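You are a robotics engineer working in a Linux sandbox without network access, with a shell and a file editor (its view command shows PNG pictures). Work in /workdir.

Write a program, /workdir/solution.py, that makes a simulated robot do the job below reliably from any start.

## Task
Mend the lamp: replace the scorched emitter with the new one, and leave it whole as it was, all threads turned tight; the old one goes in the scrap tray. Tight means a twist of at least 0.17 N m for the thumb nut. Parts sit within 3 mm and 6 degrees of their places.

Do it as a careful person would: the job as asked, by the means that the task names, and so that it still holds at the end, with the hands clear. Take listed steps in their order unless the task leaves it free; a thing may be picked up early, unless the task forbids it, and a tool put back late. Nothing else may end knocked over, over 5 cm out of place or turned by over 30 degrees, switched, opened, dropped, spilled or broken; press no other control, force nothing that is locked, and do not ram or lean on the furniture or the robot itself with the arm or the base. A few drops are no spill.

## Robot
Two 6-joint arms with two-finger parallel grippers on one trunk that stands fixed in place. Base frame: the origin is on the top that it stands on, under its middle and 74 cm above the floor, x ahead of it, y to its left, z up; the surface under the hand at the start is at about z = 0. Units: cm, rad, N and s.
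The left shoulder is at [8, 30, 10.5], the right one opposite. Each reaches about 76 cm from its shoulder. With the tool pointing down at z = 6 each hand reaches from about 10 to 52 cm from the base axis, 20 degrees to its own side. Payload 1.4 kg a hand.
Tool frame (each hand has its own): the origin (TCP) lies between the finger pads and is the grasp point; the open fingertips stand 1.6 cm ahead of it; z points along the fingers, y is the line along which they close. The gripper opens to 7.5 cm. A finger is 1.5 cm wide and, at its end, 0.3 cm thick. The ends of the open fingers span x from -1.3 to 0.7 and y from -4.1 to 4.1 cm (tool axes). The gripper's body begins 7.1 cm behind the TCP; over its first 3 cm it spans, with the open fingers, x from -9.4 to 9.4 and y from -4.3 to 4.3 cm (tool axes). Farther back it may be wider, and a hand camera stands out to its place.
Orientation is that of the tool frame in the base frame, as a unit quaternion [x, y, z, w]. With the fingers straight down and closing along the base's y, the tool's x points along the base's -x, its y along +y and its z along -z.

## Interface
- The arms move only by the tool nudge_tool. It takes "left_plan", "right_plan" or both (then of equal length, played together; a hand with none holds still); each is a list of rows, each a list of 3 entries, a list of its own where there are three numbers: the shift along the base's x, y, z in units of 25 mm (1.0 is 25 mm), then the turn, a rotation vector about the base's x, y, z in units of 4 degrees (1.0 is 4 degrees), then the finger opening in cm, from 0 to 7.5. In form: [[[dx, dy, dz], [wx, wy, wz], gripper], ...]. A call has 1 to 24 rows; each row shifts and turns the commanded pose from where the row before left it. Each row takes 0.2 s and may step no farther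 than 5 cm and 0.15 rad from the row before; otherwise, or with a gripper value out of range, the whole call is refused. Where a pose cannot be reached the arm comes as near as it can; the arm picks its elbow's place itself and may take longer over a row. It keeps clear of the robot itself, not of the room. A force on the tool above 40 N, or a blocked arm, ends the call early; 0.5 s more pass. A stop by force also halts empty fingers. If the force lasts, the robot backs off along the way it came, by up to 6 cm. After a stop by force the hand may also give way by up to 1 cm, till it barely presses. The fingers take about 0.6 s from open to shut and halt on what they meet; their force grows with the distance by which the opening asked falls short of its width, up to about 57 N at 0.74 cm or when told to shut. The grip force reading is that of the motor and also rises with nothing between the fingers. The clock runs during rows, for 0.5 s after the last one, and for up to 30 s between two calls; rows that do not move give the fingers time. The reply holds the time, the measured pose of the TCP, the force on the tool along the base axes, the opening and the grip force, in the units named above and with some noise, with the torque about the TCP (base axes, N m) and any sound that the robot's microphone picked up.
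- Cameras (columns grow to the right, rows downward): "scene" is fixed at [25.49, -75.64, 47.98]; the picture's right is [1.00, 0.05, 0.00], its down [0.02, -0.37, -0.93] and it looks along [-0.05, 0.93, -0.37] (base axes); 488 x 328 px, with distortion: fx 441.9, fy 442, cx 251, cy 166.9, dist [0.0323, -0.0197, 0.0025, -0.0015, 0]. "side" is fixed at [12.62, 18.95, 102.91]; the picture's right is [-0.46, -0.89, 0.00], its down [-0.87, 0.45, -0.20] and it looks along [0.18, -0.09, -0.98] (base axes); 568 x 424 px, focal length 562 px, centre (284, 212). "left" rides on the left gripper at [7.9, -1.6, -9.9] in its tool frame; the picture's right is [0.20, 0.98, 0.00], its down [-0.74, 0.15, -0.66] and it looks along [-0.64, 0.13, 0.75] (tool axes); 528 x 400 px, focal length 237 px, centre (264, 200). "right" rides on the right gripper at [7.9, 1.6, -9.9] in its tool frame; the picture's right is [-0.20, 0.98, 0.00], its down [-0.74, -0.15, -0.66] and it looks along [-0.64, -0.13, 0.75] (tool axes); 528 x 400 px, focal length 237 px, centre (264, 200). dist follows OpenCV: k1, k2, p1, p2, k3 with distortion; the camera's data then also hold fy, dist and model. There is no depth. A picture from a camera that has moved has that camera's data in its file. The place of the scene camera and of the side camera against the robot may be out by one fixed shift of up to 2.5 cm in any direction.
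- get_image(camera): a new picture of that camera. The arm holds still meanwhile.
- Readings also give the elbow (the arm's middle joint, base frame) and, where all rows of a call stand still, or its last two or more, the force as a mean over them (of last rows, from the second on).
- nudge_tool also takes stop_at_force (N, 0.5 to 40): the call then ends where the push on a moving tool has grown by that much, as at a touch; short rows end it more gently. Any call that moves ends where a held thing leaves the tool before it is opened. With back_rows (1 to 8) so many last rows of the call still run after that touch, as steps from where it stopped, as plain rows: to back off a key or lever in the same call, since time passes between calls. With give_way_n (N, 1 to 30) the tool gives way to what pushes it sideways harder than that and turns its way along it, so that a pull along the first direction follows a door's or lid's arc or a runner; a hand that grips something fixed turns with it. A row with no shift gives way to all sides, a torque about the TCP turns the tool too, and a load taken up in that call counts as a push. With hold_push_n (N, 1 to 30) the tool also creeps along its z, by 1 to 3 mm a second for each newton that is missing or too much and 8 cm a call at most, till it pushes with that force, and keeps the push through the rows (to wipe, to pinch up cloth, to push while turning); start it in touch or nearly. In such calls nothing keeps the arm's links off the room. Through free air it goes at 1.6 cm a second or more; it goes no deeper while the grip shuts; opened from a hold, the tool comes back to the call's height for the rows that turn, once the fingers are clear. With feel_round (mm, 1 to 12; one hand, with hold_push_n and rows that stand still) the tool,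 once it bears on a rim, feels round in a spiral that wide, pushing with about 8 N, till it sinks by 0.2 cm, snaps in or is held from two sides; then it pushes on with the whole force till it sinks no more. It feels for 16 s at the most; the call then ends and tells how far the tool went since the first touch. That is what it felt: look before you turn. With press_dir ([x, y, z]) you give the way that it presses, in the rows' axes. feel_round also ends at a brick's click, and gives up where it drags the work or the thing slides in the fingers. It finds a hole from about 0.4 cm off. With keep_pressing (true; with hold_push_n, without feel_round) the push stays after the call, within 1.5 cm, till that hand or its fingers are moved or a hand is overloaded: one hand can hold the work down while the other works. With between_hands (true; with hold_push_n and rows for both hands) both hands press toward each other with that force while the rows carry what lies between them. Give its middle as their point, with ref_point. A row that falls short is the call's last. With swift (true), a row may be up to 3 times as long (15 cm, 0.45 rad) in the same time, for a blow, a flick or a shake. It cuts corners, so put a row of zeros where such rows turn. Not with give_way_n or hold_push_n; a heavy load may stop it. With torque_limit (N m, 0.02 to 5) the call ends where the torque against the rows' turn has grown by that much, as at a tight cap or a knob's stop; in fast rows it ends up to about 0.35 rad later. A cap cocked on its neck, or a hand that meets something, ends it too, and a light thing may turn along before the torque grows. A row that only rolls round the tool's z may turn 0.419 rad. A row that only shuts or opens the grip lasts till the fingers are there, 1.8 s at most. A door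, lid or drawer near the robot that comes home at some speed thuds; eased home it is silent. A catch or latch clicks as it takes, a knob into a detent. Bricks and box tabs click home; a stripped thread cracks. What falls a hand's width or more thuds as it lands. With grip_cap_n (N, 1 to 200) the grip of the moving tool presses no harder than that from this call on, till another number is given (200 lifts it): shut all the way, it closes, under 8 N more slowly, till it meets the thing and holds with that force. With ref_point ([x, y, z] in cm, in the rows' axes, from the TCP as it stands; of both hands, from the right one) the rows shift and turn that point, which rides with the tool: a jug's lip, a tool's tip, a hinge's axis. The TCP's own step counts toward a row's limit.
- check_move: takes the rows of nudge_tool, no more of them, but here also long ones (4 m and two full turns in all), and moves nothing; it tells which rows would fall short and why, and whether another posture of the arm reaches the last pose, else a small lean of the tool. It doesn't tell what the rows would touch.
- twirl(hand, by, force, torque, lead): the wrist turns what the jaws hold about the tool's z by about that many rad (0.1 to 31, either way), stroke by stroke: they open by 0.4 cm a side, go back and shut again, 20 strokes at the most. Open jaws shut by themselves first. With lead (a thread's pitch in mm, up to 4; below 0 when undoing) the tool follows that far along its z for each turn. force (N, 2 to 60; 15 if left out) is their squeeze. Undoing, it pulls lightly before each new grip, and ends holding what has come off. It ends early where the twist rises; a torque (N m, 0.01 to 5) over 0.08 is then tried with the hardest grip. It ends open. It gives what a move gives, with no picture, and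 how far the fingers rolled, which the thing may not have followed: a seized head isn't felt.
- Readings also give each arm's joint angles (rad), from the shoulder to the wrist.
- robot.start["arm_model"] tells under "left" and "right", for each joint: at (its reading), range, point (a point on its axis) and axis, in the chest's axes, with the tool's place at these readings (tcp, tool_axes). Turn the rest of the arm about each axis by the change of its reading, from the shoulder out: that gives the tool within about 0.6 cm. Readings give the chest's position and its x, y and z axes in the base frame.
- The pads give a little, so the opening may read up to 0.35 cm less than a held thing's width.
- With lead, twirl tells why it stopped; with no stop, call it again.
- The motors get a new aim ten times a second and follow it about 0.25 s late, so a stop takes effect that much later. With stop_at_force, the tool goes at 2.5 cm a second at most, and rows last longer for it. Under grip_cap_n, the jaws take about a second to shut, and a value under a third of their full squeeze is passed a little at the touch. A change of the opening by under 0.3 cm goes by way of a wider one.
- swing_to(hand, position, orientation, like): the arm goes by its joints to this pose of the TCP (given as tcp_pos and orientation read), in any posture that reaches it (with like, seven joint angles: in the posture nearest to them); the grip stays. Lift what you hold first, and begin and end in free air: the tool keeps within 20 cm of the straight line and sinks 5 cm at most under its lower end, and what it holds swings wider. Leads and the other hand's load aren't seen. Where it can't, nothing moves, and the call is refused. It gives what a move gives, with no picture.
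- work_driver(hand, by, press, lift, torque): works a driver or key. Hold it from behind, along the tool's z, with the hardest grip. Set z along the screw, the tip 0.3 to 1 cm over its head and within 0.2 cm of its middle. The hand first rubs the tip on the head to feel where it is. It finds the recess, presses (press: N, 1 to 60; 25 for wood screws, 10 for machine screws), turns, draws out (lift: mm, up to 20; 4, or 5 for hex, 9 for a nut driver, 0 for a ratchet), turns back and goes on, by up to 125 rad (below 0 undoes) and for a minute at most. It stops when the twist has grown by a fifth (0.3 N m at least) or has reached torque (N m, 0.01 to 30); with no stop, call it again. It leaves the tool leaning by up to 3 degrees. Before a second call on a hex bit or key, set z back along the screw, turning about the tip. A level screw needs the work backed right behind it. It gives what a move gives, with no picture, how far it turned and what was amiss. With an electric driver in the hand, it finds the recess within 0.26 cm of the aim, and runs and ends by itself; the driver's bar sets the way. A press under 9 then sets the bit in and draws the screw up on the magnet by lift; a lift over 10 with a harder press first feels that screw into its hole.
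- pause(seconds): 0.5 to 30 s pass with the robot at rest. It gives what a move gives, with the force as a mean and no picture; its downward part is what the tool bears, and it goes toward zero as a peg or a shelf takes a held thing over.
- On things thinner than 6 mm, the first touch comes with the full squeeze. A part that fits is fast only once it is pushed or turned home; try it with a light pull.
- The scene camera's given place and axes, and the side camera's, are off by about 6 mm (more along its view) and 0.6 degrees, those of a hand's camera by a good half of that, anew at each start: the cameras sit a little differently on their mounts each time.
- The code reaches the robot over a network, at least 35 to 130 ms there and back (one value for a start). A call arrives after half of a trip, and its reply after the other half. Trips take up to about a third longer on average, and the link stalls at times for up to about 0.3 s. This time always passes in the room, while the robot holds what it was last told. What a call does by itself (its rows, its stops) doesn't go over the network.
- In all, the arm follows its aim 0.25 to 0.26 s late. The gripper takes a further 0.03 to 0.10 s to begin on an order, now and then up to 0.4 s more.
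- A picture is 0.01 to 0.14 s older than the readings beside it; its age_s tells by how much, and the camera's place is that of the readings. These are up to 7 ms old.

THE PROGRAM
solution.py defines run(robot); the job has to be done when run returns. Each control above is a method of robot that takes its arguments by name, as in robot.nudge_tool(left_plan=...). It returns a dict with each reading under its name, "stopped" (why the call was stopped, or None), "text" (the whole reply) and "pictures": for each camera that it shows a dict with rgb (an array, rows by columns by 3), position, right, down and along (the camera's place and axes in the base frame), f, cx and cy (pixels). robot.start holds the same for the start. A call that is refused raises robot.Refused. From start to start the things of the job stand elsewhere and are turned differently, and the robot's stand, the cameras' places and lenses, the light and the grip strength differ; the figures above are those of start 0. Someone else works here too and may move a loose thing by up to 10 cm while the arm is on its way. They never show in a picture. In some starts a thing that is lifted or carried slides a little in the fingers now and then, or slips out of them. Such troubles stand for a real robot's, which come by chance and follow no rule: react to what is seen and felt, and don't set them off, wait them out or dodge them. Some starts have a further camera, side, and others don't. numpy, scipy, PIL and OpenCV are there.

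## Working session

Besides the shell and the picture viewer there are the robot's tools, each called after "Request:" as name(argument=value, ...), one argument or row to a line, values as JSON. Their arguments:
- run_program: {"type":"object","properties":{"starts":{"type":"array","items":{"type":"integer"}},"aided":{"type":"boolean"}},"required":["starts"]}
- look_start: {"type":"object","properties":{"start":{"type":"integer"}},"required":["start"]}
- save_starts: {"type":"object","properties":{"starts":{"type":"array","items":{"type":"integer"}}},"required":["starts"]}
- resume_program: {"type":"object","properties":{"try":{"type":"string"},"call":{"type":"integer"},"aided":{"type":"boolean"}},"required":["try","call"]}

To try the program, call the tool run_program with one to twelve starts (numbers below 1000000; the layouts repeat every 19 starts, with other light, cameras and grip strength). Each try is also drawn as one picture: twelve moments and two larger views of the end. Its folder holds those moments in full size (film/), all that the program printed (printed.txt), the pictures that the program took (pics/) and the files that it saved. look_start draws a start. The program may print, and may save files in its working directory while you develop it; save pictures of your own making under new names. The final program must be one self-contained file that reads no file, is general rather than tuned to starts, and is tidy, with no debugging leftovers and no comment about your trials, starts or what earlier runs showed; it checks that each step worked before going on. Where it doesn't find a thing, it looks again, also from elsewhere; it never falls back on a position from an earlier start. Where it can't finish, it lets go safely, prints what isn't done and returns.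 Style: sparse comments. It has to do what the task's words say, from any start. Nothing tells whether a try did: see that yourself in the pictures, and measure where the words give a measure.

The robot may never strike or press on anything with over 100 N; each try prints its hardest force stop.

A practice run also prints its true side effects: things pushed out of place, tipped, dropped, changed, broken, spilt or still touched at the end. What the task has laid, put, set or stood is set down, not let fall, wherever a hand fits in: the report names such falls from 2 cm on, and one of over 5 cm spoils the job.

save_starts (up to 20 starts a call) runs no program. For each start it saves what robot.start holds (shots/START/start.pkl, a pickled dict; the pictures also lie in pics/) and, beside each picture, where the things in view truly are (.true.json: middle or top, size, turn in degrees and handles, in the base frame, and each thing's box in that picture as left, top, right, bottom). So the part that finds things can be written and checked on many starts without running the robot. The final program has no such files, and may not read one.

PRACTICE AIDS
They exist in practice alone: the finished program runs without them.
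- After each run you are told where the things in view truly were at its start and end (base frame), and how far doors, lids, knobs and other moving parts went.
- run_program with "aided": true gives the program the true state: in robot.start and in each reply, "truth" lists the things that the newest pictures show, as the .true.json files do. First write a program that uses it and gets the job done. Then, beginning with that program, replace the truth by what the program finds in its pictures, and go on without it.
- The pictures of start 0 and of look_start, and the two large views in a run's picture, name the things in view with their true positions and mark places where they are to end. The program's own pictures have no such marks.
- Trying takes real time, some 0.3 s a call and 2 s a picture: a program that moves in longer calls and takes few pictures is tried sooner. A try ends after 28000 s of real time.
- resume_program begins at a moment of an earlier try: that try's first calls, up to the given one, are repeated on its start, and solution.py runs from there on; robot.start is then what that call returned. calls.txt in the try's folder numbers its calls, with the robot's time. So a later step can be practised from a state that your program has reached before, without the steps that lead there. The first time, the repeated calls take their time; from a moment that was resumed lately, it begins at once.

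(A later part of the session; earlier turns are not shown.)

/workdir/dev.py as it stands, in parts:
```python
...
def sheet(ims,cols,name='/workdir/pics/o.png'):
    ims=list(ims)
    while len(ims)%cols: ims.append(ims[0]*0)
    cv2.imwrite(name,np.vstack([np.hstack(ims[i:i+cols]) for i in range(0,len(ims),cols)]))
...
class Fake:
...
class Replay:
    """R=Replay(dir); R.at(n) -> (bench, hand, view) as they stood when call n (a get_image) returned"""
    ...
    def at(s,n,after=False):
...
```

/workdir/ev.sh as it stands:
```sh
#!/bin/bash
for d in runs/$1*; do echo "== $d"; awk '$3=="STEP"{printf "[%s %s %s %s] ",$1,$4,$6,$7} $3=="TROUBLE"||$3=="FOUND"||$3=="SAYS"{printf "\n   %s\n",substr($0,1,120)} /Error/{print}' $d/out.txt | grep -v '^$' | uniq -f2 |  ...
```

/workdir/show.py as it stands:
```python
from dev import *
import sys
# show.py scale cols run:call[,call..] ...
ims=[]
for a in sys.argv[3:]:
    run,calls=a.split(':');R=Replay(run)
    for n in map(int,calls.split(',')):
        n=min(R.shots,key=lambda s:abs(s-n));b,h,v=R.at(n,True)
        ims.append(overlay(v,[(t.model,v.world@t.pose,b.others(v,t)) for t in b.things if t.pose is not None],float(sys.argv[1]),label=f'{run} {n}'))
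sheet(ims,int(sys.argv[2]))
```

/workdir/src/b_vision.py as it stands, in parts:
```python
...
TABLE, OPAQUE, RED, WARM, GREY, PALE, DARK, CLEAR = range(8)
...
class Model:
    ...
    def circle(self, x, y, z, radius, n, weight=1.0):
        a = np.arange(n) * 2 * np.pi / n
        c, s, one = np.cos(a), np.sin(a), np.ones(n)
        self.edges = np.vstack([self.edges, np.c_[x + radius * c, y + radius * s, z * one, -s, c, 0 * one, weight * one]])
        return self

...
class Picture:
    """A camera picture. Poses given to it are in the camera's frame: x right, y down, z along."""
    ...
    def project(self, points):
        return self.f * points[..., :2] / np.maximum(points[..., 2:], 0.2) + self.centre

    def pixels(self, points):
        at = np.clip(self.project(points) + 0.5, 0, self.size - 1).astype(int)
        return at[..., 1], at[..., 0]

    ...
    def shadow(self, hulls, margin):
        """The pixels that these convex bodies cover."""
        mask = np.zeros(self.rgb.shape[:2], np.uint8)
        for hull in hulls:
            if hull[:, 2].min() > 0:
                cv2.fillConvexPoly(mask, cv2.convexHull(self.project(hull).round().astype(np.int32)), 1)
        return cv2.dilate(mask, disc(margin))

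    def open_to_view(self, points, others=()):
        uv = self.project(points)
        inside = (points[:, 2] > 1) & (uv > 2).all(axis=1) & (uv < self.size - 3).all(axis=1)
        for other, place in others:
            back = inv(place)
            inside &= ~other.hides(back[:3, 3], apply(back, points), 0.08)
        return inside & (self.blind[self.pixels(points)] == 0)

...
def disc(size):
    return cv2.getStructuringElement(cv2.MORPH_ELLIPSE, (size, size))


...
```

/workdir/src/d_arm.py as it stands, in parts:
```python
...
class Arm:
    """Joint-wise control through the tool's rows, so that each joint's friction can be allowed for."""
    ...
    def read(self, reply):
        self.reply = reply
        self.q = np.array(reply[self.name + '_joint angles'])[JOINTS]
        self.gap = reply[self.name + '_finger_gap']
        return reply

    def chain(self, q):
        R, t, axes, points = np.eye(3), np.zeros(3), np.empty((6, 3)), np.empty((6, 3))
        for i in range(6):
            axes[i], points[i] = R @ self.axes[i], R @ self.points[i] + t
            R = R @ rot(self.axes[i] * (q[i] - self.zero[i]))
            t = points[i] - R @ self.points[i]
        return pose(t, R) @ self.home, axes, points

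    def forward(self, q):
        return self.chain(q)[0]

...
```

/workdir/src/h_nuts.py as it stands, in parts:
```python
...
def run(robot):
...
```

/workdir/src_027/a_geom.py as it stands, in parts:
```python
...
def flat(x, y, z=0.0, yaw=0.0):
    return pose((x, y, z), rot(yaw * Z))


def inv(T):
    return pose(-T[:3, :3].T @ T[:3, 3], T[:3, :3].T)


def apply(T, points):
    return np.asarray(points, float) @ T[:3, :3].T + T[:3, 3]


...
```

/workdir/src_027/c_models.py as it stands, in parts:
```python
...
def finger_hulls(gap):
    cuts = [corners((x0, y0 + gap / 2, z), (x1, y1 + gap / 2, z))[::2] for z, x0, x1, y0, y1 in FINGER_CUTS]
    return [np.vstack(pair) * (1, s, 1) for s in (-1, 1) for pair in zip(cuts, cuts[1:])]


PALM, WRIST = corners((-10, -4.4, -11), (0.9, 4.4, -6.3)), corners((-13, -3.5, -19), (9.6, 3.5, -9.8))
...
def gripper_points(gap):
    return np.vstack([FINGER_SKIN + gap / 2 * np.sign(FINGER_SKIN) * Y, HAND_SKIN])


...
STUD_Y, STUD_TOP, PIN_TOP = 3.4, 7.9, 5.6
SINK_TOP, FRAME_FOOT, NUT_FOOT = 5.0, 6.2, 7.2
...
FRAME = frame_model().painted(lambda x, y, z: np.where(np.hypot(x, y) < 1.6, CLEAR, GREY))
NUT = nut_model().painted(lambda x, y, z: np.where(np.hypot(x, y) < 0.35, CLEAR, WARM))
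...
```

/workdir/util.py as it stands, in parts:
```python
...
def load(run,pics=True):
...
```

Request:
run_program(
  starts=[209,210,212,213,214,215,216,217,218,219,220,221],
)

```text
start 209: the simulator could not run this start; take another

start 210: the simulator could not run this start; take another

start 212: the simulator could not run this start; take another

start 213: the program ran to its end; ended at 1002 s after 510 calls; force stops 0; side effects: none; picture: runs/028_start213/film.png
truly, at the start (base frame, cm): new emitter middle [24.4, 18.5, 0.6], turned 164.0 degrees; window frame middle [33.8, 19.5, 6.7], turned -90.0 degrees; thumb nut middle [33.8, 22.9, 7.9], turned -90.0 degrees; thumb nut middle [33.8, 16.1, 7.9], turned -90.0 degrees; scorched emitter middle [33.8, 19.5, 5.6], turned -90.0 degrees; lamp scrap top [34.8, -9.5, 0.4], turned -90.0 degrees; dosing tip middle [40.8, -35.3, 2.6], turned -90.0 degrees; dosing tip middle [40.8, -39.5, 2.6], turned -90.0 degrees; check valve middle [30.8, -34.5, 1.5], turned -90.0 degrees; tip board middle [40.8, -39.5, 0.9], turned -90.0 degrees; leaflet middle [55.3, 33.4, 13.3], turned -99.0 degrees; check valve middle [31.4, -39.5, 1.5], turned -90.0 degrees; dosing tip middle [40.8, -43.7, 2.6], turned -90.0 degrees; check valve middle [30.8, -44.5, 1.5], turned -90.0 degrees; scrap tray middle [34.8, -9.5, 1.5], turned -90.0 degrees; leaflet middle [62.7, -62.5, 13.3], turned -90.0 degrees
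truly, at the end (base frame, cm): new emitter middle [33.8, 19.5, 5.6], turned 90.0 degrees; window frame middle [33.8, 19.5, 6.7], turned -90.0 degrees; thumb nut middle [33.8, 22.9, 7.9], turned 103.0 degrees; thumb nut middle [33.8, 16.1, 7.9], turned 164.0 degrees; scorched emitter middle [34.7, -9.3, 1.0], turned -79.0 degrees; lamp scrap top [34.8, -9.5, 0.4], turned -90.0 degrees; check valve middle [31.4, -39.5, 1.5], turned -90.0 degrees; check valve middle [30.8, -44.5, 1.5], turned -90.0 degrees; check valve middle [30.8, -34.5, 1.5], turned -90.0 degrees; dosing tip middle [40.8, -39.5, 2.6], turned -90.0 degrees; dosing tip middle [40.8, -43.7, 2.6], turned -90.0 degrees; dosing tip middle [40.8, -35.3, 2.6], turned -90.0 degrees; tip board middle [40.8, -39.5, 0.9], turned -90.0 degrees; leaflet middle [55.3, 33.4, 13.3], turned -99.0 degrees; scrap tray middle [34.8, -9.5, 1.5], turned -90.0 degrees; leaflet middle [62.7, -62.5, 13.3], turned -90.0 degrees
The lamp is mended.

start 214: the program ran to its end; ended at 852 s after 424 calls; force stops 0; side effects: none; picture: runs/028_start214/film.png
truly, at the start (base frame, cm): new emitter middle [18.1, -2.8, 0.6], turned 142.0 degrees; window frame middle [28.8, -5.5, 6.7], turned -90.0 degrees; thumb nut middle [28.8, -2.1, 7.9], turned -90.0 degrees; thumb nut middle [28.8, -8.9, 7.9], turned -90.0 degrees; scorched emitter middle [28.8, -5.5, 5.6], turned -90.0 degrees; lamp scrap top [32.8, -22.8, 0.4], turned -99.0 degrees; scrap tray middle [32.8, -22.8, 1.5], turned -99.0 degrees; leaflet middle [57.0, -7.2, 13.3], turned -77.0 degrees; tip board middle [35.8, -64.5, 0.9], turned -90.0 degrees; check valve middle [26.4, -64.5, 1.5], turned -90.0 degrees; check valve middle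 [25.8, -69.5, 1.5], turned -90.0 degrees
truly, at the end (base frame, cm): new emitter middle [28.8, -5.5, 5.6], turned -90.0 degrees; window frame middle [28.8, -5.5, 6.7], turned -89.0 degrees; thumb nut middle [28.8, -2.1, 7.9], turned 59.0 degrees; thumb nut middle [28.8, -8.9, 7.9], turned 70.0 degrees; scorched emitter middle [32.6, -22.7, 1.0], turned -87.0 degrees; lamp scrap top [32.8, -22.8, 0.4], turned -99.0 degrees; scrap tray middle [32.8, -22.8, 1.5], turned -99.0 degrees; check valve middle [25.8, -59.5, 1.5], turned -90.0 degrees; check valve middle [26.4, -64.5, 1.5], turned -90.0 degrees; tip board middle [35.8, -64.5, 0.9], turned -90.0 degrees; check valve middle [25.8, -69.5, 1.5], turned -90.0 degrees; leaflet middle [57.0, -7.2, 13.3], turned -77.0 degrees
The lamp is mended.

start 215: the program ran to its end; ended at 839 s after 252 calls; force stops 0; side effects: none; picture: runs/028_start215/film.png
truly, at the start (base frame, cm): new emitter middle [20.3, 7.8, 0.6], turned 89.0 degrees; window frame middle [33.8, 19.5, 6.7], turned -90.0 degrees; thumb nut middle [33.8, 22.9, 7.9], turned -90.0 degrees; thumb nut middle [33.8, 16.1, 7.9], turned -90.0 degrees; scorched emitter middle [33.8, 19.5, 5.6], turned -90.0 degrees; dosing tip middle [40.8, -35.3, 2.6], turned -90.0 degrees; dosing tip middle [40.8, -39.5, 2.6], turned -90.0 degrees; check valve middle [30.8, -34.5, 1.5], turned -90.0 degrees; tip board middle [40.8, -39.5, 0.9], turned -90.0 degrees; check valve middle [31.4, -39.5, 1.5], turned -90.0 degrees; dosing tip middle [40.8, -43.7, 2.6], turned -90.0 degrees; check valve middle [30.8, -44.5, 1.5], turned -90.0 degrees; scrap tray middle [34.8, -9.5, 1.5], turned -90.0 degrees; leaflet middle [62.1, 6.9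, 13.3], turned -74.0 degrees; leaflet middle [62.7, -62.5, 13.3], turned -90.0 degrees
truly, at the end (base frame, cm): new emitter middle [20.3, 7.8, 0.6], turned 89.0 degrees; window frame middle [33.8, 19.5, 6.7], turned -90.0 degrees; thumb nut middle [32.9, 33.8, 0.8], turned 73.0 degrees; thumb nut middle [22.7, 17.0, 0.8], turned 69.0 degrees; scorched emitter middle [33.8, 19.5, 5.6], turned -90.0 degrees; check valve middle [31.4, -39.5, 1.5], turned -90.0 degrees; check valve middle [30.8, -44.5, 1.5], turned -90.0 degrees; check valve middle [30.8, -34.5, 1.5], turned -90.0 degrees; dosing tip middle [40.8, -39.5, 2.6], turned -90.0 degrees; dosing tip middle [40.8, -43.7, 2.6], turned -90.0 degrees; dosing tip middle [40.8, -35.3, 2.6], turned -90.0 degrees; tip board middle [40.8, -39.5, 0.9], turned -90.0 degrees; scrap tray middle [34.8, -9.5, 1.5], turned -90.0 degrees; leaflet middle [62.7, -62.5, 13.3], turned -90.0 degrees
Stopped: the window frame was not found. Not done: lift off the window frame, put the scorched emitter in the scrap tray, fit the new emitter, put the window frame back, screw on the first thumb nut, screw on the second thumb nut, tighten the thumb nuts, check the lamp, check the scrap tray.
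The hand is not clear: there is no clear way.

start 216: the simulator could not run this start; take another

start 217: the simulator could not run this start; take another

start 218: the simulator could not run this start; take another

start 219: the program ran to its end; ended at 2272 s after 999 calls; force stops 0; side effects: none; picture: runs/028_start219/film.png
truly, at the start (base frame, cm): new emitter middle [18.1, -0.6, 0.6], turned 56.0 degrees; window frame middle [28.8, -5.5, 6.7], turned -90.0 degrees; thumb nut middle [28.8, -2.1, 7.9], turned -90.0 degrees; thumb nut middle [28.8, -8.9, 7.9], turned -90.0 degrees; scorched emitter middle [28.8, -5.5, 5.6], turned -90.0 degrees; scrap tray middle [23.1, -20.2, 1.5], turned -175.0 degrees; leaflet middle [58.1, 4.6, 13.3], turned -95.0 degrees; dosing tip middle [35.8, -60.3, 2.6], turned -90.0 degrees; dosing tip middle [35.8, -64.5, 2.6], turned -90.0 degrees; tip board middle [35.8, -64.5, 0.9], turned -90.0 degrees
truly, at the end (base frame, cm): new emitter middle [28.8, -5.5, 5.6], turned 90.0 degrees; window frame middle [28.8, -5.5, 6.7], turned -89.0 degrees; thumb nut middle [28.8, -2.1, 7.9], turned -177.0 degrees; thumb nut middle [28.8, -8.9, 7.9], turned 98.0 degrees; scorched emitter middle [20.8, -20.8, 2.2], turned -112.0 degrees; scrap tray middle [22.9, -21.0, 1.5], turned -177.0 degrees; check valve middle [25.8, -59.5, 1.5], turned -90.0 degrees; dosing tip middle [35.8, -60.3, 2.6], turned -90.0 degrees; check valve middle [26.4, -64.5, 1.5], turned -90.0 degrees; dosing tip middle [35.8, -64.5, 2.6], turned -90.0 degrees; tip board middle [35.8, -64.5, 0.9], turned -90.0 degrees; check valve middle [25.8, -69.5, 1.5], turned -90.0 degrees
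The lamp is mended.

start 220: the simulator could not run this start; take another

start 221: the program ran to its end; ended at 905 s after 439 calls; force stops 0; side effects: none; picture: runs/028_start221/film.png
truly, at the start (base frame, cm): new emitter middle [20.5, 9.3, 0.6], turned 152.0 degrees; window frame middle [28.8, -5.5, 6.7], turned -90.0 degrees; thumb nut middle [28.8, -2.1, 7.9], turned -90.0 degrees; thumb nut middle [28.8, -8.9, 7.9], turned -90.0 degrees; lamp scrap top [29.8, -34.5, 0.4], turned -90.0 degrees; scrap tray middle [29.8, -34.5, 1.5], turned -90.0 degrees; leaflet middle [51.9, -3.0, 13.3], turned -88.0 degrees; dosing tip middle [35.8, -60.3, 2.6], turned -90.0 degrees; check valve middle [25.8, -59.5, 1.5], turned -90.0 degrees; dosing tip middle [35.8, -64.5, 2.6], turned -90.0 degrees; tip board middle [35.8, -64.5, 0.9], turned -90.0 degrees; check valve middle [26.4, -64.5, 1.5], turned -90.0 degrees; dosing tip middle [35.8, -68.7, 2.6], turned -90.0 degrees; check valve middle [25.8, -69.5, 1.5], turned -90.0 degrees
truly, at the end (base frame, cm): new emitter middle [28.8, -5.5, 5.6], turned 90.0 degrees; window frame middle [28.8, -5.5, 6.7], turned -89.0 degrees; thumb nut middle [28.8, -2.1, 7.9], turned 90.0 degrees; thumb nut middle [28.8, -8.9, 7.9], turned 83.0 degrees; scorched emitter middle [29.7, -34.4, 1.0], turned -114.0 degrees; lamp scrap top [29.8, -34.5, 0.4], turned -90.0 degrees; scrap tray middle [29.8, -34.5, 1.5], turned -90.0 degrees; check valve middle [25.8, -59.5, 1.5], turned -90.0 degrees; dosing tip middle [35.8, -60.3, 2.6], turned -90.0 degrees; check valve middle [26.4, -64.5, 1.5], turned -90.0 degrees; dosing tip middle [35.8, -64.5, 2.6], turned -90.0 degrees; tip board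 middle [35.8, -64.5, 0.9], turned -90.0 degrees; check valve middle [25.8, -69.5, 1.5], turned -90.0 degrees; dosing tip middle [35.8, -68.7, 2.6], turned -90.0 degrees; leaflet middle [51.9, -3.0, 13.3], turned -88.0 degrees
The lamp is mended.
```

```bash
cd /workdir; ls -d runs/028*; df -h . | tail -1; du -sh runs; free -g | head -2; ./ev.sh 028 40; tail -qn1 runs/028*/out.txt
```

```text
runs/028_start209
runs/028_start210
runs/028_start212
runs/028_start213
runs/028_start214
runs/028_start215
runs/028_start216
runs/028_start217
runs/028_start218
runs/028_start219
runs/028_start220
runs/028_start221
/dev/vda        252G  5.3G   76G   7% /
3.7G	runs
               total        used        free      shared  buff/cache   available
Mem:               3           0           3           0           0           3
== runs/028_start209
== runs/028_start210
== runs/028_start212
== runs/028_start213
[27 take the first] [76 take the second] [128 lift the window] [143 put scorched emitter] [162 fit new emitter] [196 put window frame] [219 screw the first] [280 screw the second] 
   301 630 TROUBLE the thumb nut slid in the fingers
[425 tighten thumb nuts] [500 check lamp ] [505 check scrap tray] 
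== runs/028_start214
[24 take the first] [76 take the second] [125 lift the window] [138 put scorched emitter] [155 fit new emitter] [186 put window frame] [215 screw the first] [270 screw the second] [326 tighten thumb nuts] [415 check lamp ] [420 check scrap tray] 
== runs/028_start215
[27 take the first] [75 take the second] [126 lift the window] 
   154 391 FOUND window frame [34.85 19.71  6.18] -179 0
   157 407 SAYS ['the left forearm leant on something, up to 14 N']
   158 408 SAYS ['left hand out of reach, approached as far as the arm can: row 2 (row 2: the arm would meet the other arm;
   160 415 SAYS ['left hand out of reach, approached as far as the arm can: row 15 (row 15: joint 4 at its end (1 is at the
   163 425 SAYS ['left hand out of reach, approached as far as the arm can: row 9 (row 9: joint 4 at its end (1 is at the s
   165 427 SAYS ['left hand out of reach, approached as far as the arm can: row 3 (row 3: joint 4 at its end (1 is at the s
   168 429 SAYS ['left hand out of reach, approached as far as the arm can: row 2 (row 2: joint 4 at its end (1 is at the s
   169 432 SAYS ['left hand out of reach, approached as far as the arm can: row 8 (row 8: joint 4 at its end (1 is at the s
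   171 435 SAYS ['left hand out of reach, approached as far as the arm can: row 7 (row 7: joint 4 at its end (1 is at the s
   172 438 SAYS ['left hand out of reach, approached as far as the arm can: row 16 (row 16: joint 4 at its end (1 is at the
   173 440 SAYS ['left hand out of reach, approached as far as the arm can: row 1 (row 1: joint 4 at its end (1 is at the s
   175 447 SAYS ['left hand out of reach, approached as far as the arm can: row 6 (row 6: joint 4 at its end (1 is at the s
   178 462 SAYS ['left hand out of reach, approached as far as the arm can: row 8 (row 8: joint 4 at its end (1 is at the s
   180 469 SAYS ['left hand out of reach, approached as far as the arm can: row 2 (row 2: joint 4 at its end (1 is at the s
   188 492 SAYS ['left hand out of reach, approached as far as the arm can: row 9 (row 9: joint 6 at its end (1 is at the s
   190 493 SAYS ['left hand out of reach, approached as far as the arm can: row 2 (row 2: joint 6 at its end (1 is at the s
   195 504 SAYS ['left hand out of reach, approached as far as the arm can: row 3 (row 3: joint 6 at its end (1 is at the s
   203 530 SAYS ['left hand out of reach, approached as far as the arm can: row 5 (row 5: joint 4 at its end (1 is at the s
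   205 531 SAYS ['left hand out of reach, approached as far as the arm can: row 2 (row 2: joint 4 at its end (1 is at the s
   208 536 SAYS ['left hand out of reach, approached as far as the arm can: row 4 (row 4: joint 4 at its end (1 is at the s
   211 539 SAYS ['left hand out of reach, approached as far as the arm can: row 2 (row 2: joint 4 at its end (1 is at the s
   214 548 SAYS ['left hand out of reach, approached as far as the arm can: row 3 (row 3: joint 4 at its end (1 is at the s
   217 554 SAYS ['left hand out of reach, approached as far as the arm can: row 7 (row 7: joint 4 at its end (1 is at the s
   220 558 SAYS ['left hand out of reach, approached as far as the arm can: row 5 (row 5: joint 4 at its end (1 is at the s
   223 564 SAYS ['left hand out of reach, approached as far as the arm can: row 21 (row 21: joint 4 at its end (1 is at the
   224 565 SAYS ['left hand out of reach, approached as far as the arm can: row 1 (row 1: joint 4 at its end (1 is at the s
   226 571 SAYS ['left hand out of reach, approached as far as the arm can: row 2 (row 2: joint 4 at its end (1 is at the s
   230 588 SAYS ['left hand out of reach, approached as far as the arm can: row 4 (row 4: the arm would meet the other arm;
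   231 590 SAYS ['the right upper arm leant on something, up to 4 N']
   233 596 SAYS ['left hand out of reach, approached as far as the arm can: row 6 (row 6: the arm would meet the other arm;
   235 600 TROUBLE the window frame was not found
   236 614 SAYS ["left hand out of reach, approached as far as the arm can: row 2 (row 2: the arm would meet the robot's bo
   237 614 TROUBLE the window frame was not found
   238 645 SAYS ["left hand out of reach, approached as far as the arm can: row 1 (row 1: the arm would meet the robot's bo
   239 645 TROUBLE the window frame was not found
   250 833 TROUBLE there is no clear way
== runs/028_start216
== runs/028_start217
== runs/028_start218
== runs/028_start219
[24 take the first] [76 take the second] [133 lift the window] [146 put scorched emitter] 
   157 364 SAYS ['stopped in row 11 (right hand): the held thing left the tool; the commanded pose is now the measured one'
   158 365 TROUBLE the scorched emitter slipped out
   183 431 FOUND scorched emitter [ 30.48 -14.26   2.46] -42 122
   252 626 FOUND scorched emitter [ 30.31 -14.36   2.31] -107 118
   276 691 FOUND scorched emitter [ 30.24 -14.43   2.43] -50 117
   316 801 FOUND scorched emitter [ 30.21 -14.52   2.86] -107 116
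   390 1004 FOUND scorched emitter [ 30.26 -14.44   2.21] -107 117
   390 1004 TROUBLE the scorched emitter could not be gripped
   405 1042 FOUND scorched emitter [ 30.32 -14.56   2.42] 72 118
   441 1128 FOUND scorched emitter [ 30.32 -14.58   2.39] 73 118
   441 1128 TROUBLE the scorched emitter could not be gripped
   483 1239 FOUND scorched emitter [ 30.12 -14.46   2.86] 73 116
   604 1564 TROUBLE the scorched emitter was not found
   619 1602 FOUND scorched emitter [ 30.27 -14.23   2.58] 71 120
[649 fit new emitter] [676 put window frame] [699 screw the first] 
   711 1742 TROUBLE the thumb nut slid in the fingers
   713 1746 TROUBLE there is no room for the thumb nut
   727 1778 FOUND thumb nut [20.11 -4.17  0.  ] -129 0
   772 1837 TROUBLE a thumb nut does not take its thread
[840 screw the second] 
   845 1996 FOUND thumb nut [ 38.93 -28.97   0.  ] 74 0
[900 tighten thumb nuts] [990 check lamp ] [995 check scrap tray] 
== runs/028_start220
== runs/028_start221
[24 take the first] [78 take the second] [130 lift the window] [145 put scorched emitter] [163 fit new emitter] [205 put window frame] [226 screw the first] [281 screw the second] [344 tighten thumb nuts] [430 check lamp ] [435 check scrap tray] 
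27 50 judge new emitter True 0.63 0.61 0.8 51 [21.85 11.46  0.15] 0
24 41 judge new emitter False 0.47 0.55 0.55 18 [ 34.42 -23.27   0.46] 0
16 32 calibrate [ 0.    0.24 -0.04 -0.42  0.64  2.69] [29.04 -5.31  0.01] [0.71 5.31 6.11 1.71 3.03 3.91 5.26]
cpu 191.600153454
cpu 186.442402301
cpu 458.973009579
24 41 judge scrap tray True 0.82 1.0 1.0 72 [ 30.82 -28.13  -0.34] 0
27 49 judge scrap tray True 0.84 0.97 0.57 46 [34.96 -9.7  -0.05] 0
24 41 judge scrap tray True 0.73 0.99 0.74 31 [ 23.87 -24.41   0.08] 1
cpu 466.328938675
27 78 judge new emitter True 0.73 0.79 1.0 86 [38.55 29.3   0.1 ] 0
cpu 175.878860072
```

```bash
cd /workdir && for d in runs/028*; do echo $d $(stat -c '%w' $d | cut -c12-19) $(stat -c '%y' $d/out.txt | cut -c12-19) $(ls $d | tr '\n' ' '); done; dmesg 2>/dev/null | tail -20; free -m; nproc; cat runs/028_start209/printed.txt | head; tail -3 runs/028_start209/calls.txt | cut -c1-200; for d in runs/027*; do echo $d $(stat -c '%w' $d | cut -c12-19) $(stat -c '%y' $d/out.txt | cut -c12-19); done
```

```text
runs/028_start209 07:01:40 07:26:11 log.pkl out.txt pics printed.txt solution.py
runs/028_start210 07:01:21 07:03:26 log.pkl out.txt pics printed.txt solution.py
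runs/028_start212 07:02:03 07:03:00 log.pkl out.txt pics printed.txt solution.py
runs/028_start213 07:01:21 07:42:33 calls.txt film film.png log.pkl out.txt pics printed.txt solution.py
runs/028_start214 07:01:22 07:39:52 calls.txt film film.png log.pkl out.txt pics printed.txt solution.py
runs/028_start215 07:01:21 07:40:55 calls.txt film film.png log.pkl out.txt pics printed.txt solution.py
runs/028_start216 07:01:42 07:03:17 log.pkl out.txt pics printed.txt solution.py
runs/028_start217 07:01:40 07:03:10 log.pkl out.txt pics printed.txt solution.py
runs/028_start218 07:01:41 07:12:18 log.pkl out.txt pics printed.txt solution.py
runs/028_start219 07:02:03 07:59:05 calls.txt film film.png log.pkl out.txt pics printed.txt solution.py
runs/028_start220 07:02:04 07:26:22 log.pkl out.txt pics printed.txt solution.py
runs/028_start221 07:02:03 07:40:22 calls.txt film film.png log.pkl out.txt pics printed.txt solution.py
               total        used        free      shared  buff/cache   available
Mem:            3984         358        3551          13         305        3625
Swap:              0           0           0
2
runs/027_start200 06:13:02 06:29:40
runs/027_start201 06:13:02 06:29:47
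runs/027_start202 06:13:00 06:29:59
runs/027_start203 06:12:10 06:29:42
runs/027_start204 06:13:01 06:29:10
runs/027_start205 06:12:33 06:29:23
runs/027_start206 06:12:33 06:28:32
runs/027_start207 06:12:33 06:31:07
runs/027_start208 06:12:10 06:28:42
runs/027_start209 06:12:11 06:53:18
runs/027_start210 06:12:30 06:30:23
runs/027_start211 06:12:10 06:30:02tail: cannot open 'runs/028_start209/calls.txt' for reading: No such file or directory
```

```bash
cd /workdir && cat util.py | head -30; cat > mem.py <<'E'
# replays the logged replies of a run through the present sources; prints memory and time
import sys,resource,pickle,time
from dev import *
class Tape:
    class Refused(Exception): pass
    def __init__(s,run,stop):
        s.f=open(f'/workdir/runs/{run}/log.pkl','rb');s.n=-1;s.stop=stop;s.peak=0;s.start=s.next('start')
    def next(s,name):
        s.n+=1;p=resource.getrusage(0).ru_maxrss//1024
        if p>s.peak+8: s.peak=p;print('call',s.n,'peak MB',p,'cpu',round(time.process_time(),1))
        if s.n>s.stop: raise SystemExit
        n,k,o=pickle.load(s.f)
        if n!=name: print('diverged at',s.n,time.process_time());raise SystemExit
        for p in o['pictures'].values(): p['rgb']=cv2.imdecode(np.frombuffer(p['rgb'],np.uint8),1)
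        return o
    def __getattr__(s,n): return lambda **k:s.next(n)
if __name__=='__main__':
    try: run(Tape(sys.argv[1],int(sys.argv[2])))
    finally: print('cpu',time.process_time())
E
python3 mem.py 028_start214 200
```

```text
import pickle,glob,cv2,numpy as np
from scipy.spatial.transform import Rotation as Rot
np.set_printoptions(precision=3,suppress=True,linewidth=200)
def load(run,pics=True):
    d=glob.glob(f'/workdir/runs/{int(run):03d}_*')[0] if str(run).isdigit() else run
    f=open(glob.glob(d+'/**/log.pkl',recursive=True)[0],'rb');L=[]
    while True:
        try:n,k,o=pickle.load(f)
        except EOFError:break
        if pics:
            for p in o.get('pictures',{}).values(): p['rgb']=cv2.imdecode(np.frombuffer(p['rgb'],np.uint8),1)
        L.append((n,k,o))
    return L
class Kin:
    def __init__(s,start,h):
        m=start['arm_model'][h];ix=[0,1,3,4,5,6];s.ix=ix
        c=np.array([0,0,10.5])
        s.at=np.array(m['at'])[ix];s.pt=np.array(m['point'])[ix]+c;s.ax=np.array(m['axis'])[ix];s.ax/=np.linalg.norm(s.ax,axis=1)[:,None]
        s.rng=np.array(m['range'])[ix];s.p=np.array(m['tcp'])+c;s.R=Rot.from_matrix(np.array(m['tool_axes']).T).as_matrix()
    def fk(s,q,jac=False):
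        R=np.eye(3);t=np.zeros(3);A=[];P=[]
        for i in range(6):
            A.append(R@s.ax[i]);P.append(R@s.pt[i]+t)
            Ri=Rot.from_rotvec(s.ax[i]*(q[i]-s.at[i])).as_matrix()
            t=t+R@(s.pt[i]-Ri@s.pt[i]);R=R@Ri
        p=R@s.p+t
        if jac: A=np.array(A);return p,R@s.R,np.vstack([np.cross(A,p-np.array(P)).T,A.T])
        return p,R@s.R
    def ik(s,p,R,q):
        q=np.array(q,float)
call 0 peak MB 96 cpu 0.7
call 1 peak MB 199 cpu 1.3
call 7 peak MB 219 cpu 3.7
call 9 peak MB 249 cpu 4.4
call 15 peak MB 261 cpu 5.2
call 17 peak MB 281 cpu 5.8
call 21 peak MB 303 cpu 5.8
call 23 peak MB 320 cpu 5.9
call 25 peak MB 353 cpu 32.1
cpu 47.519404141
```

```bash
cd /workdir && awk '$1>=126 && $1<=160' runs/028_start215/out.txt | cut -c1-170 | uniq | awk '!($3=="judge" && $6=="False" && $1>131)' | head -50; grep -n "calibrate" runs/028_start215/out.txt | tail -1
```

```text
126 315 judge thumb nut True 0.74 0.89 1.0 34 [23.71 17.15 -0.07] 0
126 315 STEP lift off the window frame
127 316 grip window frame 0.12 1.4 [34.85 19.58  8.02] -1.57 0.0
130 324 judge window frame False 0.84 0.16 0.95 89 [34.95 19.8   6.23] 0
130 324 judge window frame False 0.27 0.52 0.55 -4 [34.83 25.02  0.92] 0
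130 324 judge window frame False 0.32 0.79 0.22 1 [29.73 28.89  0.08] 0
130 324 judge window frame False 0.51 0.81 0.19 9 [  6.8  -25.24  -0.19] 0
130 324 judge window frame False 0.58 0.88 0.23 12 [  6.78 -23.89  -0.21] 0
130 324 judge window frame False 0.56 0.88 0.23 12 [  6.81 -23.85  -0.18] 0
130 324 judge window frame False 0.48 0.7 0.18 8 [  7.1  -24.73   0.01] 0
130 324 judge window frame False 0.52 0.88 0.23 11 [  6.85 -23.72  -0.16] 0
130 324 judge window frame False 0.48 0.56 0.97 34 [33.82 26.47  6.3 ] 80
130 324 judge window frame False 0.46 0.64 0.68 21 [33.4  26.01  2.65] 74
130 324 judge window frame False 0.52 0.59 0.69 17 [33.44 25.59  2.8 ] 90
130 324 judge window frame True 0.46 0.85 0.47 13 [32.53 26.68  2.46] 87
130 324 judge window frame False 0.45 0.56 0.59 18 [33.27 24.6   1.58] 87
130 324 judge window frame True 0.69 0.97 0.38 23 [31.31 27.16  4.02] 97
130 324 judge window frame True 0.51 0.94 0.5 12 [32.34 27.26  2.41] 92
130 324 judge window frame False 0.32 0.7 0.59 1 [32.74 26.23  0.07] 87
138 347 judge window frame True 0.77 0.9 0.67 56 [31.74 21.66  6.46] 59
138 347 judge window frame True 0.68 0.61 0.68 23 [22.62 15.7   3.9 ] 105
148 376 judge window frame True 0.85 0.52 0.96 84 [34.84 19.78  6.17] 0
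148 376 judge window frame True 0.85 0.52 0.96 85 [34.84 19.78  6.17] 0
148 376 judge window frame True 0.85 0.52 0.96 84 [34.84 19.78  6.17] 0
148 376 judge window frame True 0.85 0.52 0.96 85 [34.84 19.78  6.17] 0
154 391 judge window frame True 0.75 0.55 0.93 83 [34.85 19.71  6.24] 0
154 391 FOUND window frame [34.85 19.71  6.18] -179 0
154 391 grip window frame 0.12 1.4 [34.85 19.61  8.  ] -1.56 0.0
156 398 judge window frame True 0.39 0.75 0.39 8 [  6.13 -23.24  -0.36] 0
156 398 judge window frame True 0.39 0.73 0.39 8 [  6.2  -23.13  -0.32] 0
156 398 judge window frame True 0.4 0.75 0.39 7 [  5.87 -23.69  -0.53] 0
156 398 judge window frame True 0.37 0.78 0.36 5 [  6.16 -24.38  -0.35] 0
156 398 judge window frame True 0.39 0.75 0.39 7 [  5.88 -23.67  -0.53] 0
157 407 SAYS ['the left forearm leant on something, up to 14 N']
158 408 SAYS ['left hand out of reach, approached as far as the arm can: row 2 (row 2: the arm would meet the other arm; short by 3.5 cm and 0.087 rad)', 'the left forear
160 415 SAYS ['left hand out of reach, approached as far as the arm can: row 15 (row 15: joint 4 at its end (1 is at the shoulder); short by 0.9 cm and 0.07 rad)', 'the l
9:19 39 calibrate [-0.   -0.3  -0.11 -2.36  0.28 -0.89] [34.85 19.68  0.  ] [2.51 5.15 1.75 1.1  1.67 2.36 2.  ]
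```

```bash
cd /workdir && python3 show.py 0.9 3 028_start215:130,148,154,156,159,232; grep SAYS runs/028_start215/out.txt | awk '$1<161 || ($1>228 && $1<240)' | cut -c1-420
```

```text
157 407 SAYS ['the left forearm leant on something, up to 14 N']
158 408 SAYS ['left hand out of reach, approached as far as the arm can: row 2 (row 2: the arm would meet the other arm; short by 3.5 cm and 0.087 rad)', 'the left forearm leant on something, up to 14 N']
160 415 SAYS ['left hand out of reach, approached as far as the arm can: row 15 (row 15: joint 4 at its end (1 is at the shoulder); short by 0.9 cm and 0.07 rad)', 'the left forearm leant on something, up to 12 N']
230 588 SAYS ['left hand out of reach, approached as far as the arm can: row 4 (row 4: the arm would meet the other arm; short by 0.4 cm and 0.017 rad)', 'the right forearm leant on something, up to 7 N']
231 590 SAYS ['the right upper arm leant on something, up to 4 N']
233 596 SAYS ['left hand out of reach, approached as far as the arm can: row 6 (row 6: the arm would meet the other arm; short by 0.7 cm and 0.035 rad)']
236 614 SAYS ["left hand out of reach, approached as far as the arm can: row 2 (row 2: the arm would meet the robot's body; short by 1.0 cm and 0.035 rad)"]
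238 645 SAYS ["left hand out of reach, approached as far as the arm can: row 1 (row 1: the arm would meet the robot's body; short by 1.7 cm and 0.105 rad)"]
```

View /workdir/pics/o.png

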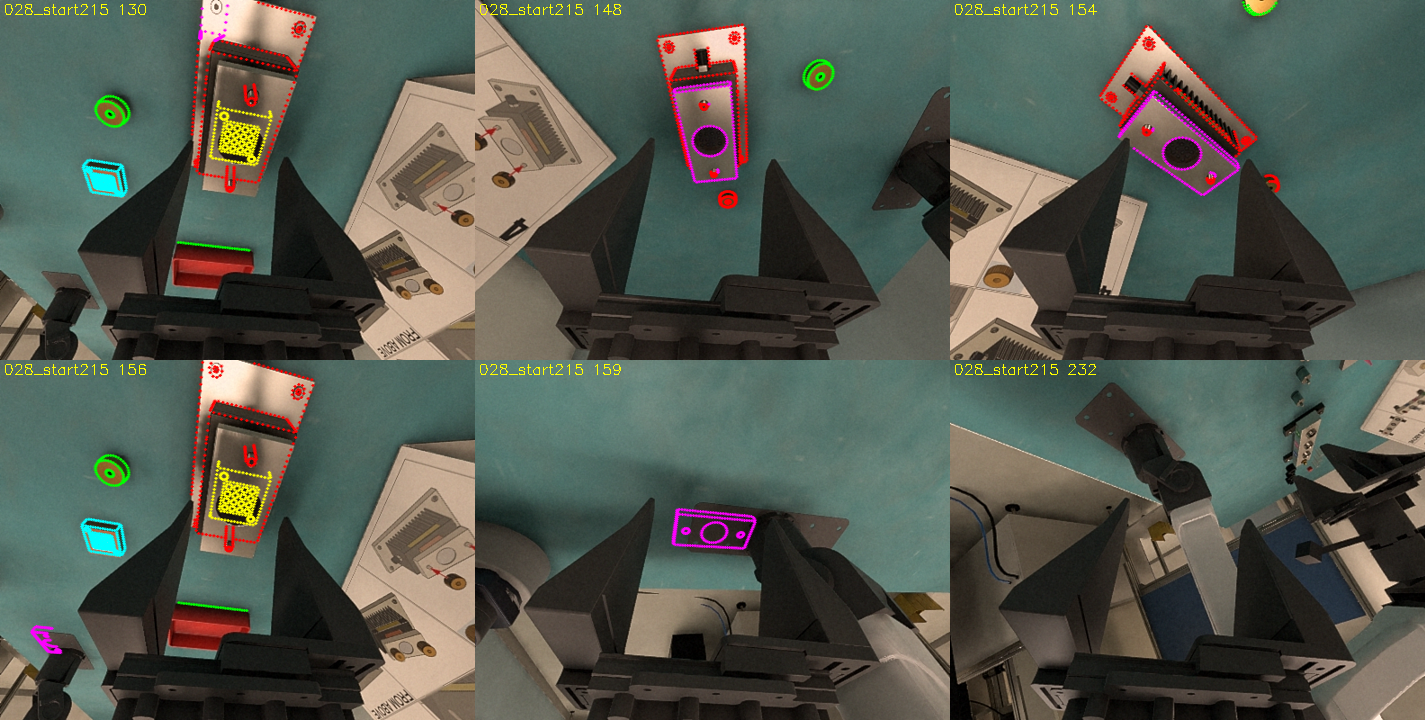

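View /workdir/runs/028_start215/film.png

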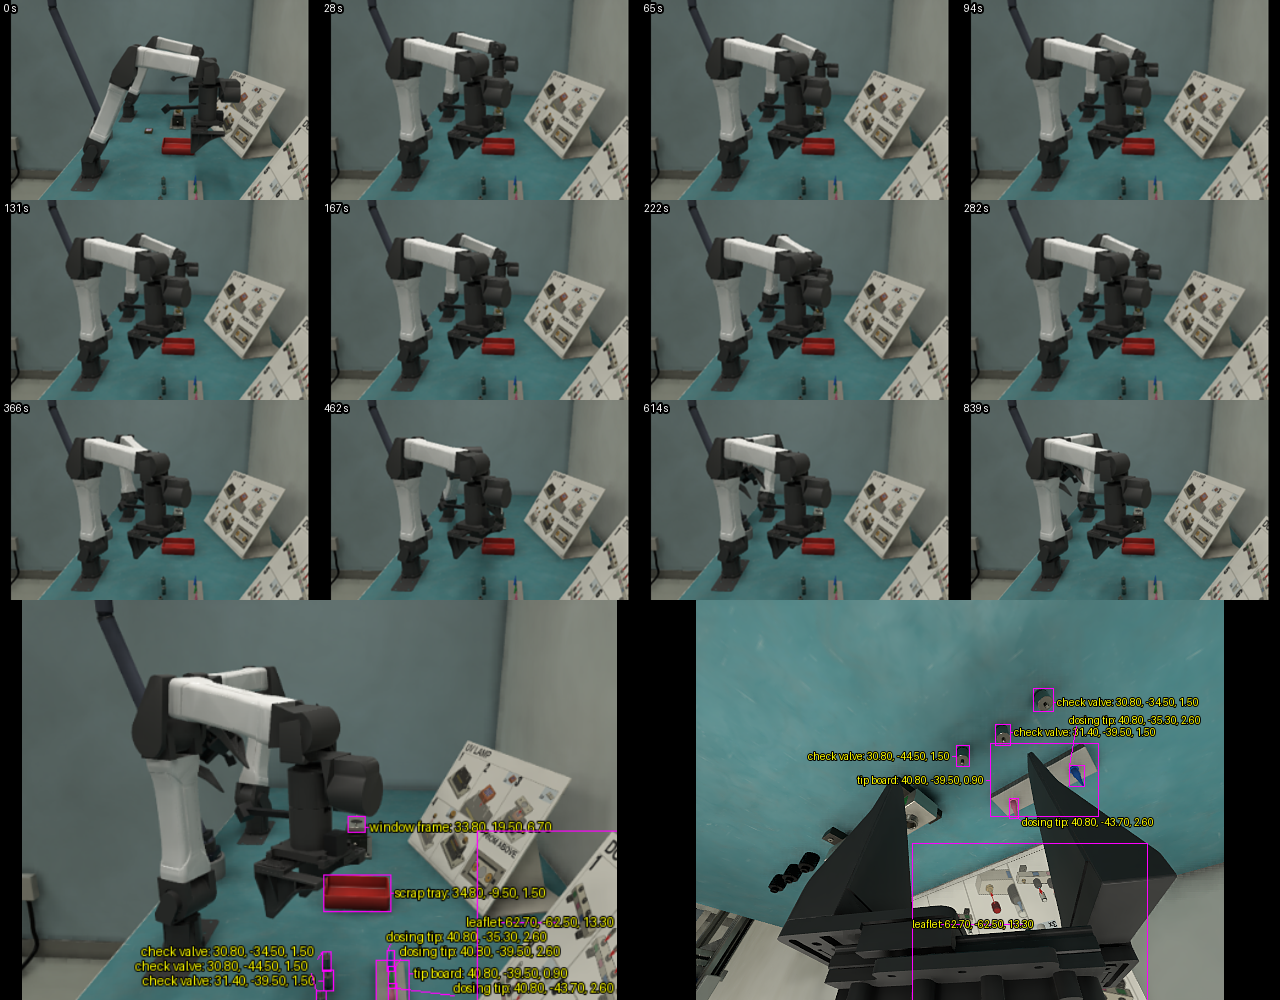

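```bash
cd /workdir && cat > y30.py <<'E'
from dev import *
def uv(px):
    r,g,b=np.log(px+6).T
    return '%5.2f %5.2f %3d'%(np.median(r-g),np.median(b-g),np.median(px[:,1]))
def uv0(px):
    r,g,b=np.log(px.mean(0))
    return '%5.2f %5.2f %3d'%(r-g,b-g,px[:,1].mean())
for run in sorted(os.path.basename(d) for d in glob.glob('runs/02[578]*')):
    try: R=Replay(run)
    except Exception as e: print(run,e);continue
    ns=[n for n in R.shots if n<27]
    full=[n for n in R.shots if R.L[n][2]['state']['things'][0][0] is not None]
    if not full: continue
    b,h,v=R.at(full[0]);lamp=b.lamp.pose;bias=h.usual_bias;F=[];T=[];G=[];N=[];per=[]
    for n in [n for n in ns if n<full[0]][-6:]:
        b,h,v=R.at(n);w=h.mount@inv(h.forward(h.q+bias))
        m=np.zeros(v.blind.shape,np.uint8)
        for hull in finger_hulls(h.gap)+[PALM]: m|=v.shadow([apply(h.mount,hull)],1)
        m=cv2.erode(m,disc(21))>0
        F.append(v.rgb[m]);T.append(v.rgb[v.colours[TABLE]]);per.append(np.log(F[-1].mean(0)))
        for L,mod,P in ((G,FRAME,flat(0,0,FRAME_FOOT)),(N,NUT,flat(0,STUD_Y,NUT_FOOT))):
            s=mod.specks[:,:3];s=s[s[:,2]>s[:,2].max()-.02]
            if mod is FRAME: s=s[abs(s[:,1])<1.8]
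            p=apply(w@lamp@P,s);p=p[v.open_to_view(p)];L.append(v.rgb[v.pixels(p)])
    per=np.array(per)
    print(run[-3:],'finger',uv0(np.vstack(F)),'sd %.3f'%np.std(per[:,0]-per[:,2]),'| frame',uv(np.vstack(G)),'| table',uv(np.vstack(T)),'| nut',uv(np.vstack(N)))
E
python3 y30.py
```

```text
100 finger -0.11  0.00  46 sd 0.021 | frame -0.02 -0.08  96 | table -0.47  0.05 108 | nut  0.13 -0.64  61
108 finger -0.06 -0.06  48 sd 0.032 | frame  0.04 -0.13 114 | table -0.42 -0.01 113 | nut  0.23 -0.68  76
116 finger -0.10 -0.06  48 sd 0.035 | frame  0.00 -0.13 104 | table -0.45 -0.01 119 | nut  0.15 -0.68  68
117 finger -0.15  0.02  55 sd 0.021 | frame -0.04 -0.06 114 | table -0.49  0.06 129 | nut  0.10 -0.62  71
200 finger -0.08 -0.05  47 sd 0.030 | frame  0.01 -0.13  92 | table -0.44 -0.01 107 | nut  0.16 -0.68  63
201 finger -0.03 -0.05  48 sd 0.029 | frame  0.06 -0.11 107 | table -0.40  0.00 112 | nut  0.25 -0.68  73
202 finger -0.10 -0.02  56 sd 0.022 | frame -0.02 -0.09 109 | table -0.47  0.02 125 | nut  0.11 -0.64  72
203 finger -0.11 -0.04  47 sd 0.035 | frame  0.00 -0.10 110 | table -0.46  0.01 110 | nut  0.19 -0.65  75
204 finger -0.08 -0.02  56 sd 0.041 | frame  0.02 -0.09 124 | table -0.44  0.03 130 | nut  0.20 -0.65  89
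205 finger -0.06 -0.04  55 sd 0.042 | frame  0.02 -0.11 107 | table -0.43  0.01 119 | nut  0.16 -0.66  71
206 finger -0.07 -0.10  46 sd 0.020 | frame  0.03 -0.15 105 | table -0.42 -0.04 118 | nut  0.16 -0.72  66
207 finger -0.13 -0.04  45 sd 0.034 | frame  0.00 -0.10 114 | table -0.47  0.01 112 | nut  0.18 -0.67  78
208 finger -0.13 -0.03  53 sd 0.019 | frame -0.03 -0.10 116 | table -0.48  0.02 124 | nut  0.11 -0.65  77
209 finger -0.04 -0.05  56 sd 0.024 | frame  0.06 -0.11 123 | table -0.40  0.00 125 | nut  0.24 -0.66  87
210 finger -0.09 -0.05  52 sd 0.043 | frame  0.01 -0.11 106 | table -0.45  0.01 121 | nut  0.15 -0.65  73
211 finger -0.05 -0.06  41 sd 0.036 | frame  0.04 -0.13  91 | table -0.41 -0.01 107 | nut  0.18 -0.69  60
209 finger -0.04 -0.05  57 sd 0.023 | frame  0.05 -0.11 123 | table -0.40  0.00 125 | nut  0.24 -0.66  87
210 finger -0.09 -0.05  52 sd 0.043 | frame  0.01 -0.11 105 | table -0.45  0.01 121 | nut  0.16 -0.66  72
212 finger -0.05 -0.08  61 sd 0.021 | frame  0.05 -0.15 128 | table -0.40 -0.03 147 | nut  0.18 -0.68  85
213 finger -0.11 -0.05  51 sd 0.032 | frame  0.01 -0.11 117 | table -0.46  0.00 121 | nut  0.19 -0.67  84
214 finger -0.09 -0.05  45 sd 0.017 | frame  0.01 -0.12  94 | table -0.44  0.00 110 | nut  0.15 -0.68  60
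215 finger  0.08 -0.14  46 sd 0.037 | frame  0.15 -0.18 108 | table -0.30 -0.07 106 | nut  0.34 -0.76  72
216 finger -0.07 -0.05  51 sd 0.030 | frame  0.02 -0.11 105 | table -0.43  0.00 120 | nut  0.16 -0.68  67
217 finger -0.03 -0.08  51 sd 0.023 | frame  0.05 -0.13 111 | table -0.41 -0.02 109 | nut  0.23 -0.68  77
218 finger -0.09 -0.04  49 sd 0.027 | frame  0.02 -0.11 110 | table -0.44  0.01 115 | nut  0.15 -0.67  69
219 finger -0.07 -0.07  48 sd 0.028 | frame  0.03 -0.13 102 | table -0.43 -0.02 118 | nut  0.17 -0.69  67
220 finger -0.05 -0.05  52 sd 0.031 | frame  0.05 -0.11 118 | table -0.41  0.00 117 | nut  0.23 -0.68  82
221 finger -0.03 -0.06  53 sd 0.021 | frame  0.05 -0.13 113 | table -0.39 -0.01 129 | nut  0.19 -0.68  73
```

```bash
cd /workdir && cat > y31.py <<'E'
from dev import *
R=Replay('028_start215')
ims=[cv2.resize(cv2.imread('start0/pics/000_side.png'),(568,424)),cv2.resize(cv2.imread('start0/pics/000_scene.png'),(568,424))]
sheet(ims,2)
for n in (155,157,158,160,163):
    o=R.L[n][2];print(n,R.L[n][0],o['left_tcp_pos'],o['left_elbow'],o['left_joint angles'],o['right_elbow'],o['right_tcp_pos'])
b,h,v=R.at(156);print(h.foot,h.points,h.limits)
E
python3 y31.py
```

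```text
155 nudge_tool [33.82, 19.98, 9.71] [12.71, 26.61, 36.3] [0.473, 0.209, 0.0, 1.709, 1.271, 1.567, -1.07] [7.41, -30.71, 36.9] [25.9, -39.96, 15.16]
157 nudge_tool [13.85, -18.82, 9.96] [7.39, 8.46, 28.19] [1.506, 0.836, 0.0, 0.756, 1.428, 1.59, -1.593] [7.41, -30.71, 36.9] [25.9, -39.95, 15.16]
158 nudge_tool [13.58, -18.74, 10.2] [7.22, 8.5, 28.3] [1.513, 0.831, 0.0, 0.754, 1.438, 1.592, -1.607] [7.41, -30.71, 36.9] [25.9, -39.95, 15.16]
160 nudge_tool [32.1, 1.41, 15.39] [15.02, 16.9, 32.9] [0.967, 0.555, 0.0, 1.014, 1.522, 1.709, -0.747] [7.41, -30.71, 36.9] [25.9, -39.95, 15.16]
163 nudge_tool [32.37, -9.1, 17.86] [13.99, 12.2, 30.2] [1.148, 0.728, 0.0, 0.677, 1.525, 1.805, -1.337] [7.41, -30.71, 36.9] [25.89, -39.95, 15.16]
[ 6. 30.] [[ 6.   30.    6.42]
 [ 8.   29.98 10.51]
 [19.19 29.85 34.42]
 [44.4  29.57 35.31]
 [48.29 29.53 27.88]
 [44.31 29.52 24.38]] [[-2.583  3.019]
 [-1.536  2.059]
 [ 0.035  3.054]
 [-1.536  1.536]
 [ 0.035  3.107]
 [-2.059  2.059]]
```

View /workdir/pics/o.png

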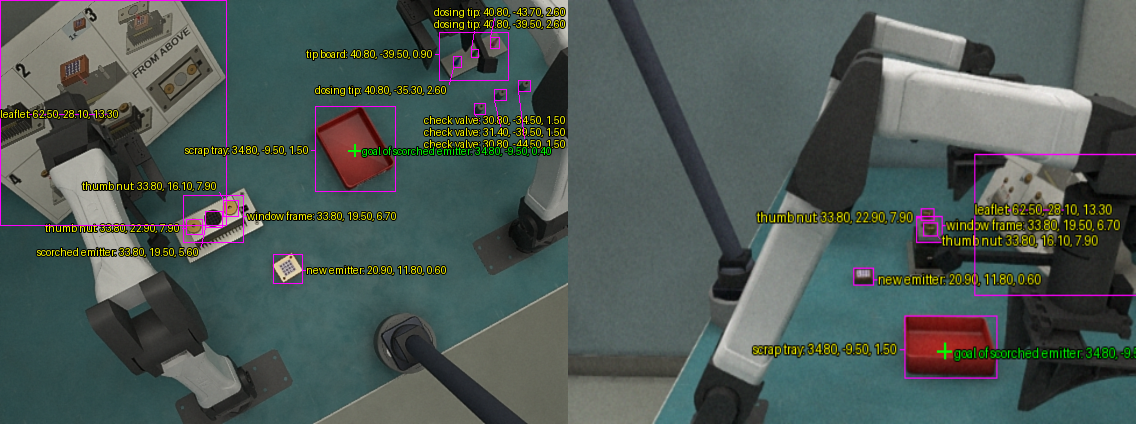

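```bash
cd /workdir && ls runs/028_start215/film | head -20; cat > y31.py <<'E'
from dev import *
R=Replay('028_start215')
pic=Picture(R.st['pictures']['scene']);a=Arm(Fake(R.st),'right');a.read(R.L[157][2]);T,ax,pts=a.chain(a.q)
f=sorted(glob.glob('runs/028_start215/film/*'))[3];im=cv2.imread(f);print(f,im.shape,pic.size);sc=1200/im.shape[1]
k=im.shape[1]/pic.size[0]*sc;im=cv2.resize(im,None,fx=sc,fy=sc)
def dot(p,c,r=4):
    for u in pic.project(apply(inv(pic.told),p))*k: cv2.circle(im,tuple(u.astype(int)),r,c,-1)
dot(pts,(0,0,255));dot(apply(T,gripper_points(7.5)),(0,255,0),1)
dot(apply(T,[(-x,0,-z) for x in range(0,21,5) for z in range(10,31,5)]),(0,255,255),3)
print(apply(inv(T),pts))
cv2.imwrite('pics/o.png',im)
E
python3 y31.py
```

```text
00_0s.png
01_28s.png
02_65s.png
03_94s.png
04_131s.png
05_167s.png
06_222s.png
07_282s.png
08_366s.png
09_462s.png
10_614s.png
11_839s.png
runs/028_start215/film/03_94s.png (400, 640, 3) [488 328]
[[ 22.265  -0.005   8.739]
 [ 20.266  -0.028   4.649]
 [ 20.717  -0.3   -21.747]
 [ -4.399  -0.069 -24.029]
 [ -8.352   0.044 -16.624]
 [ -4.401   0.008 -13.097]]
```

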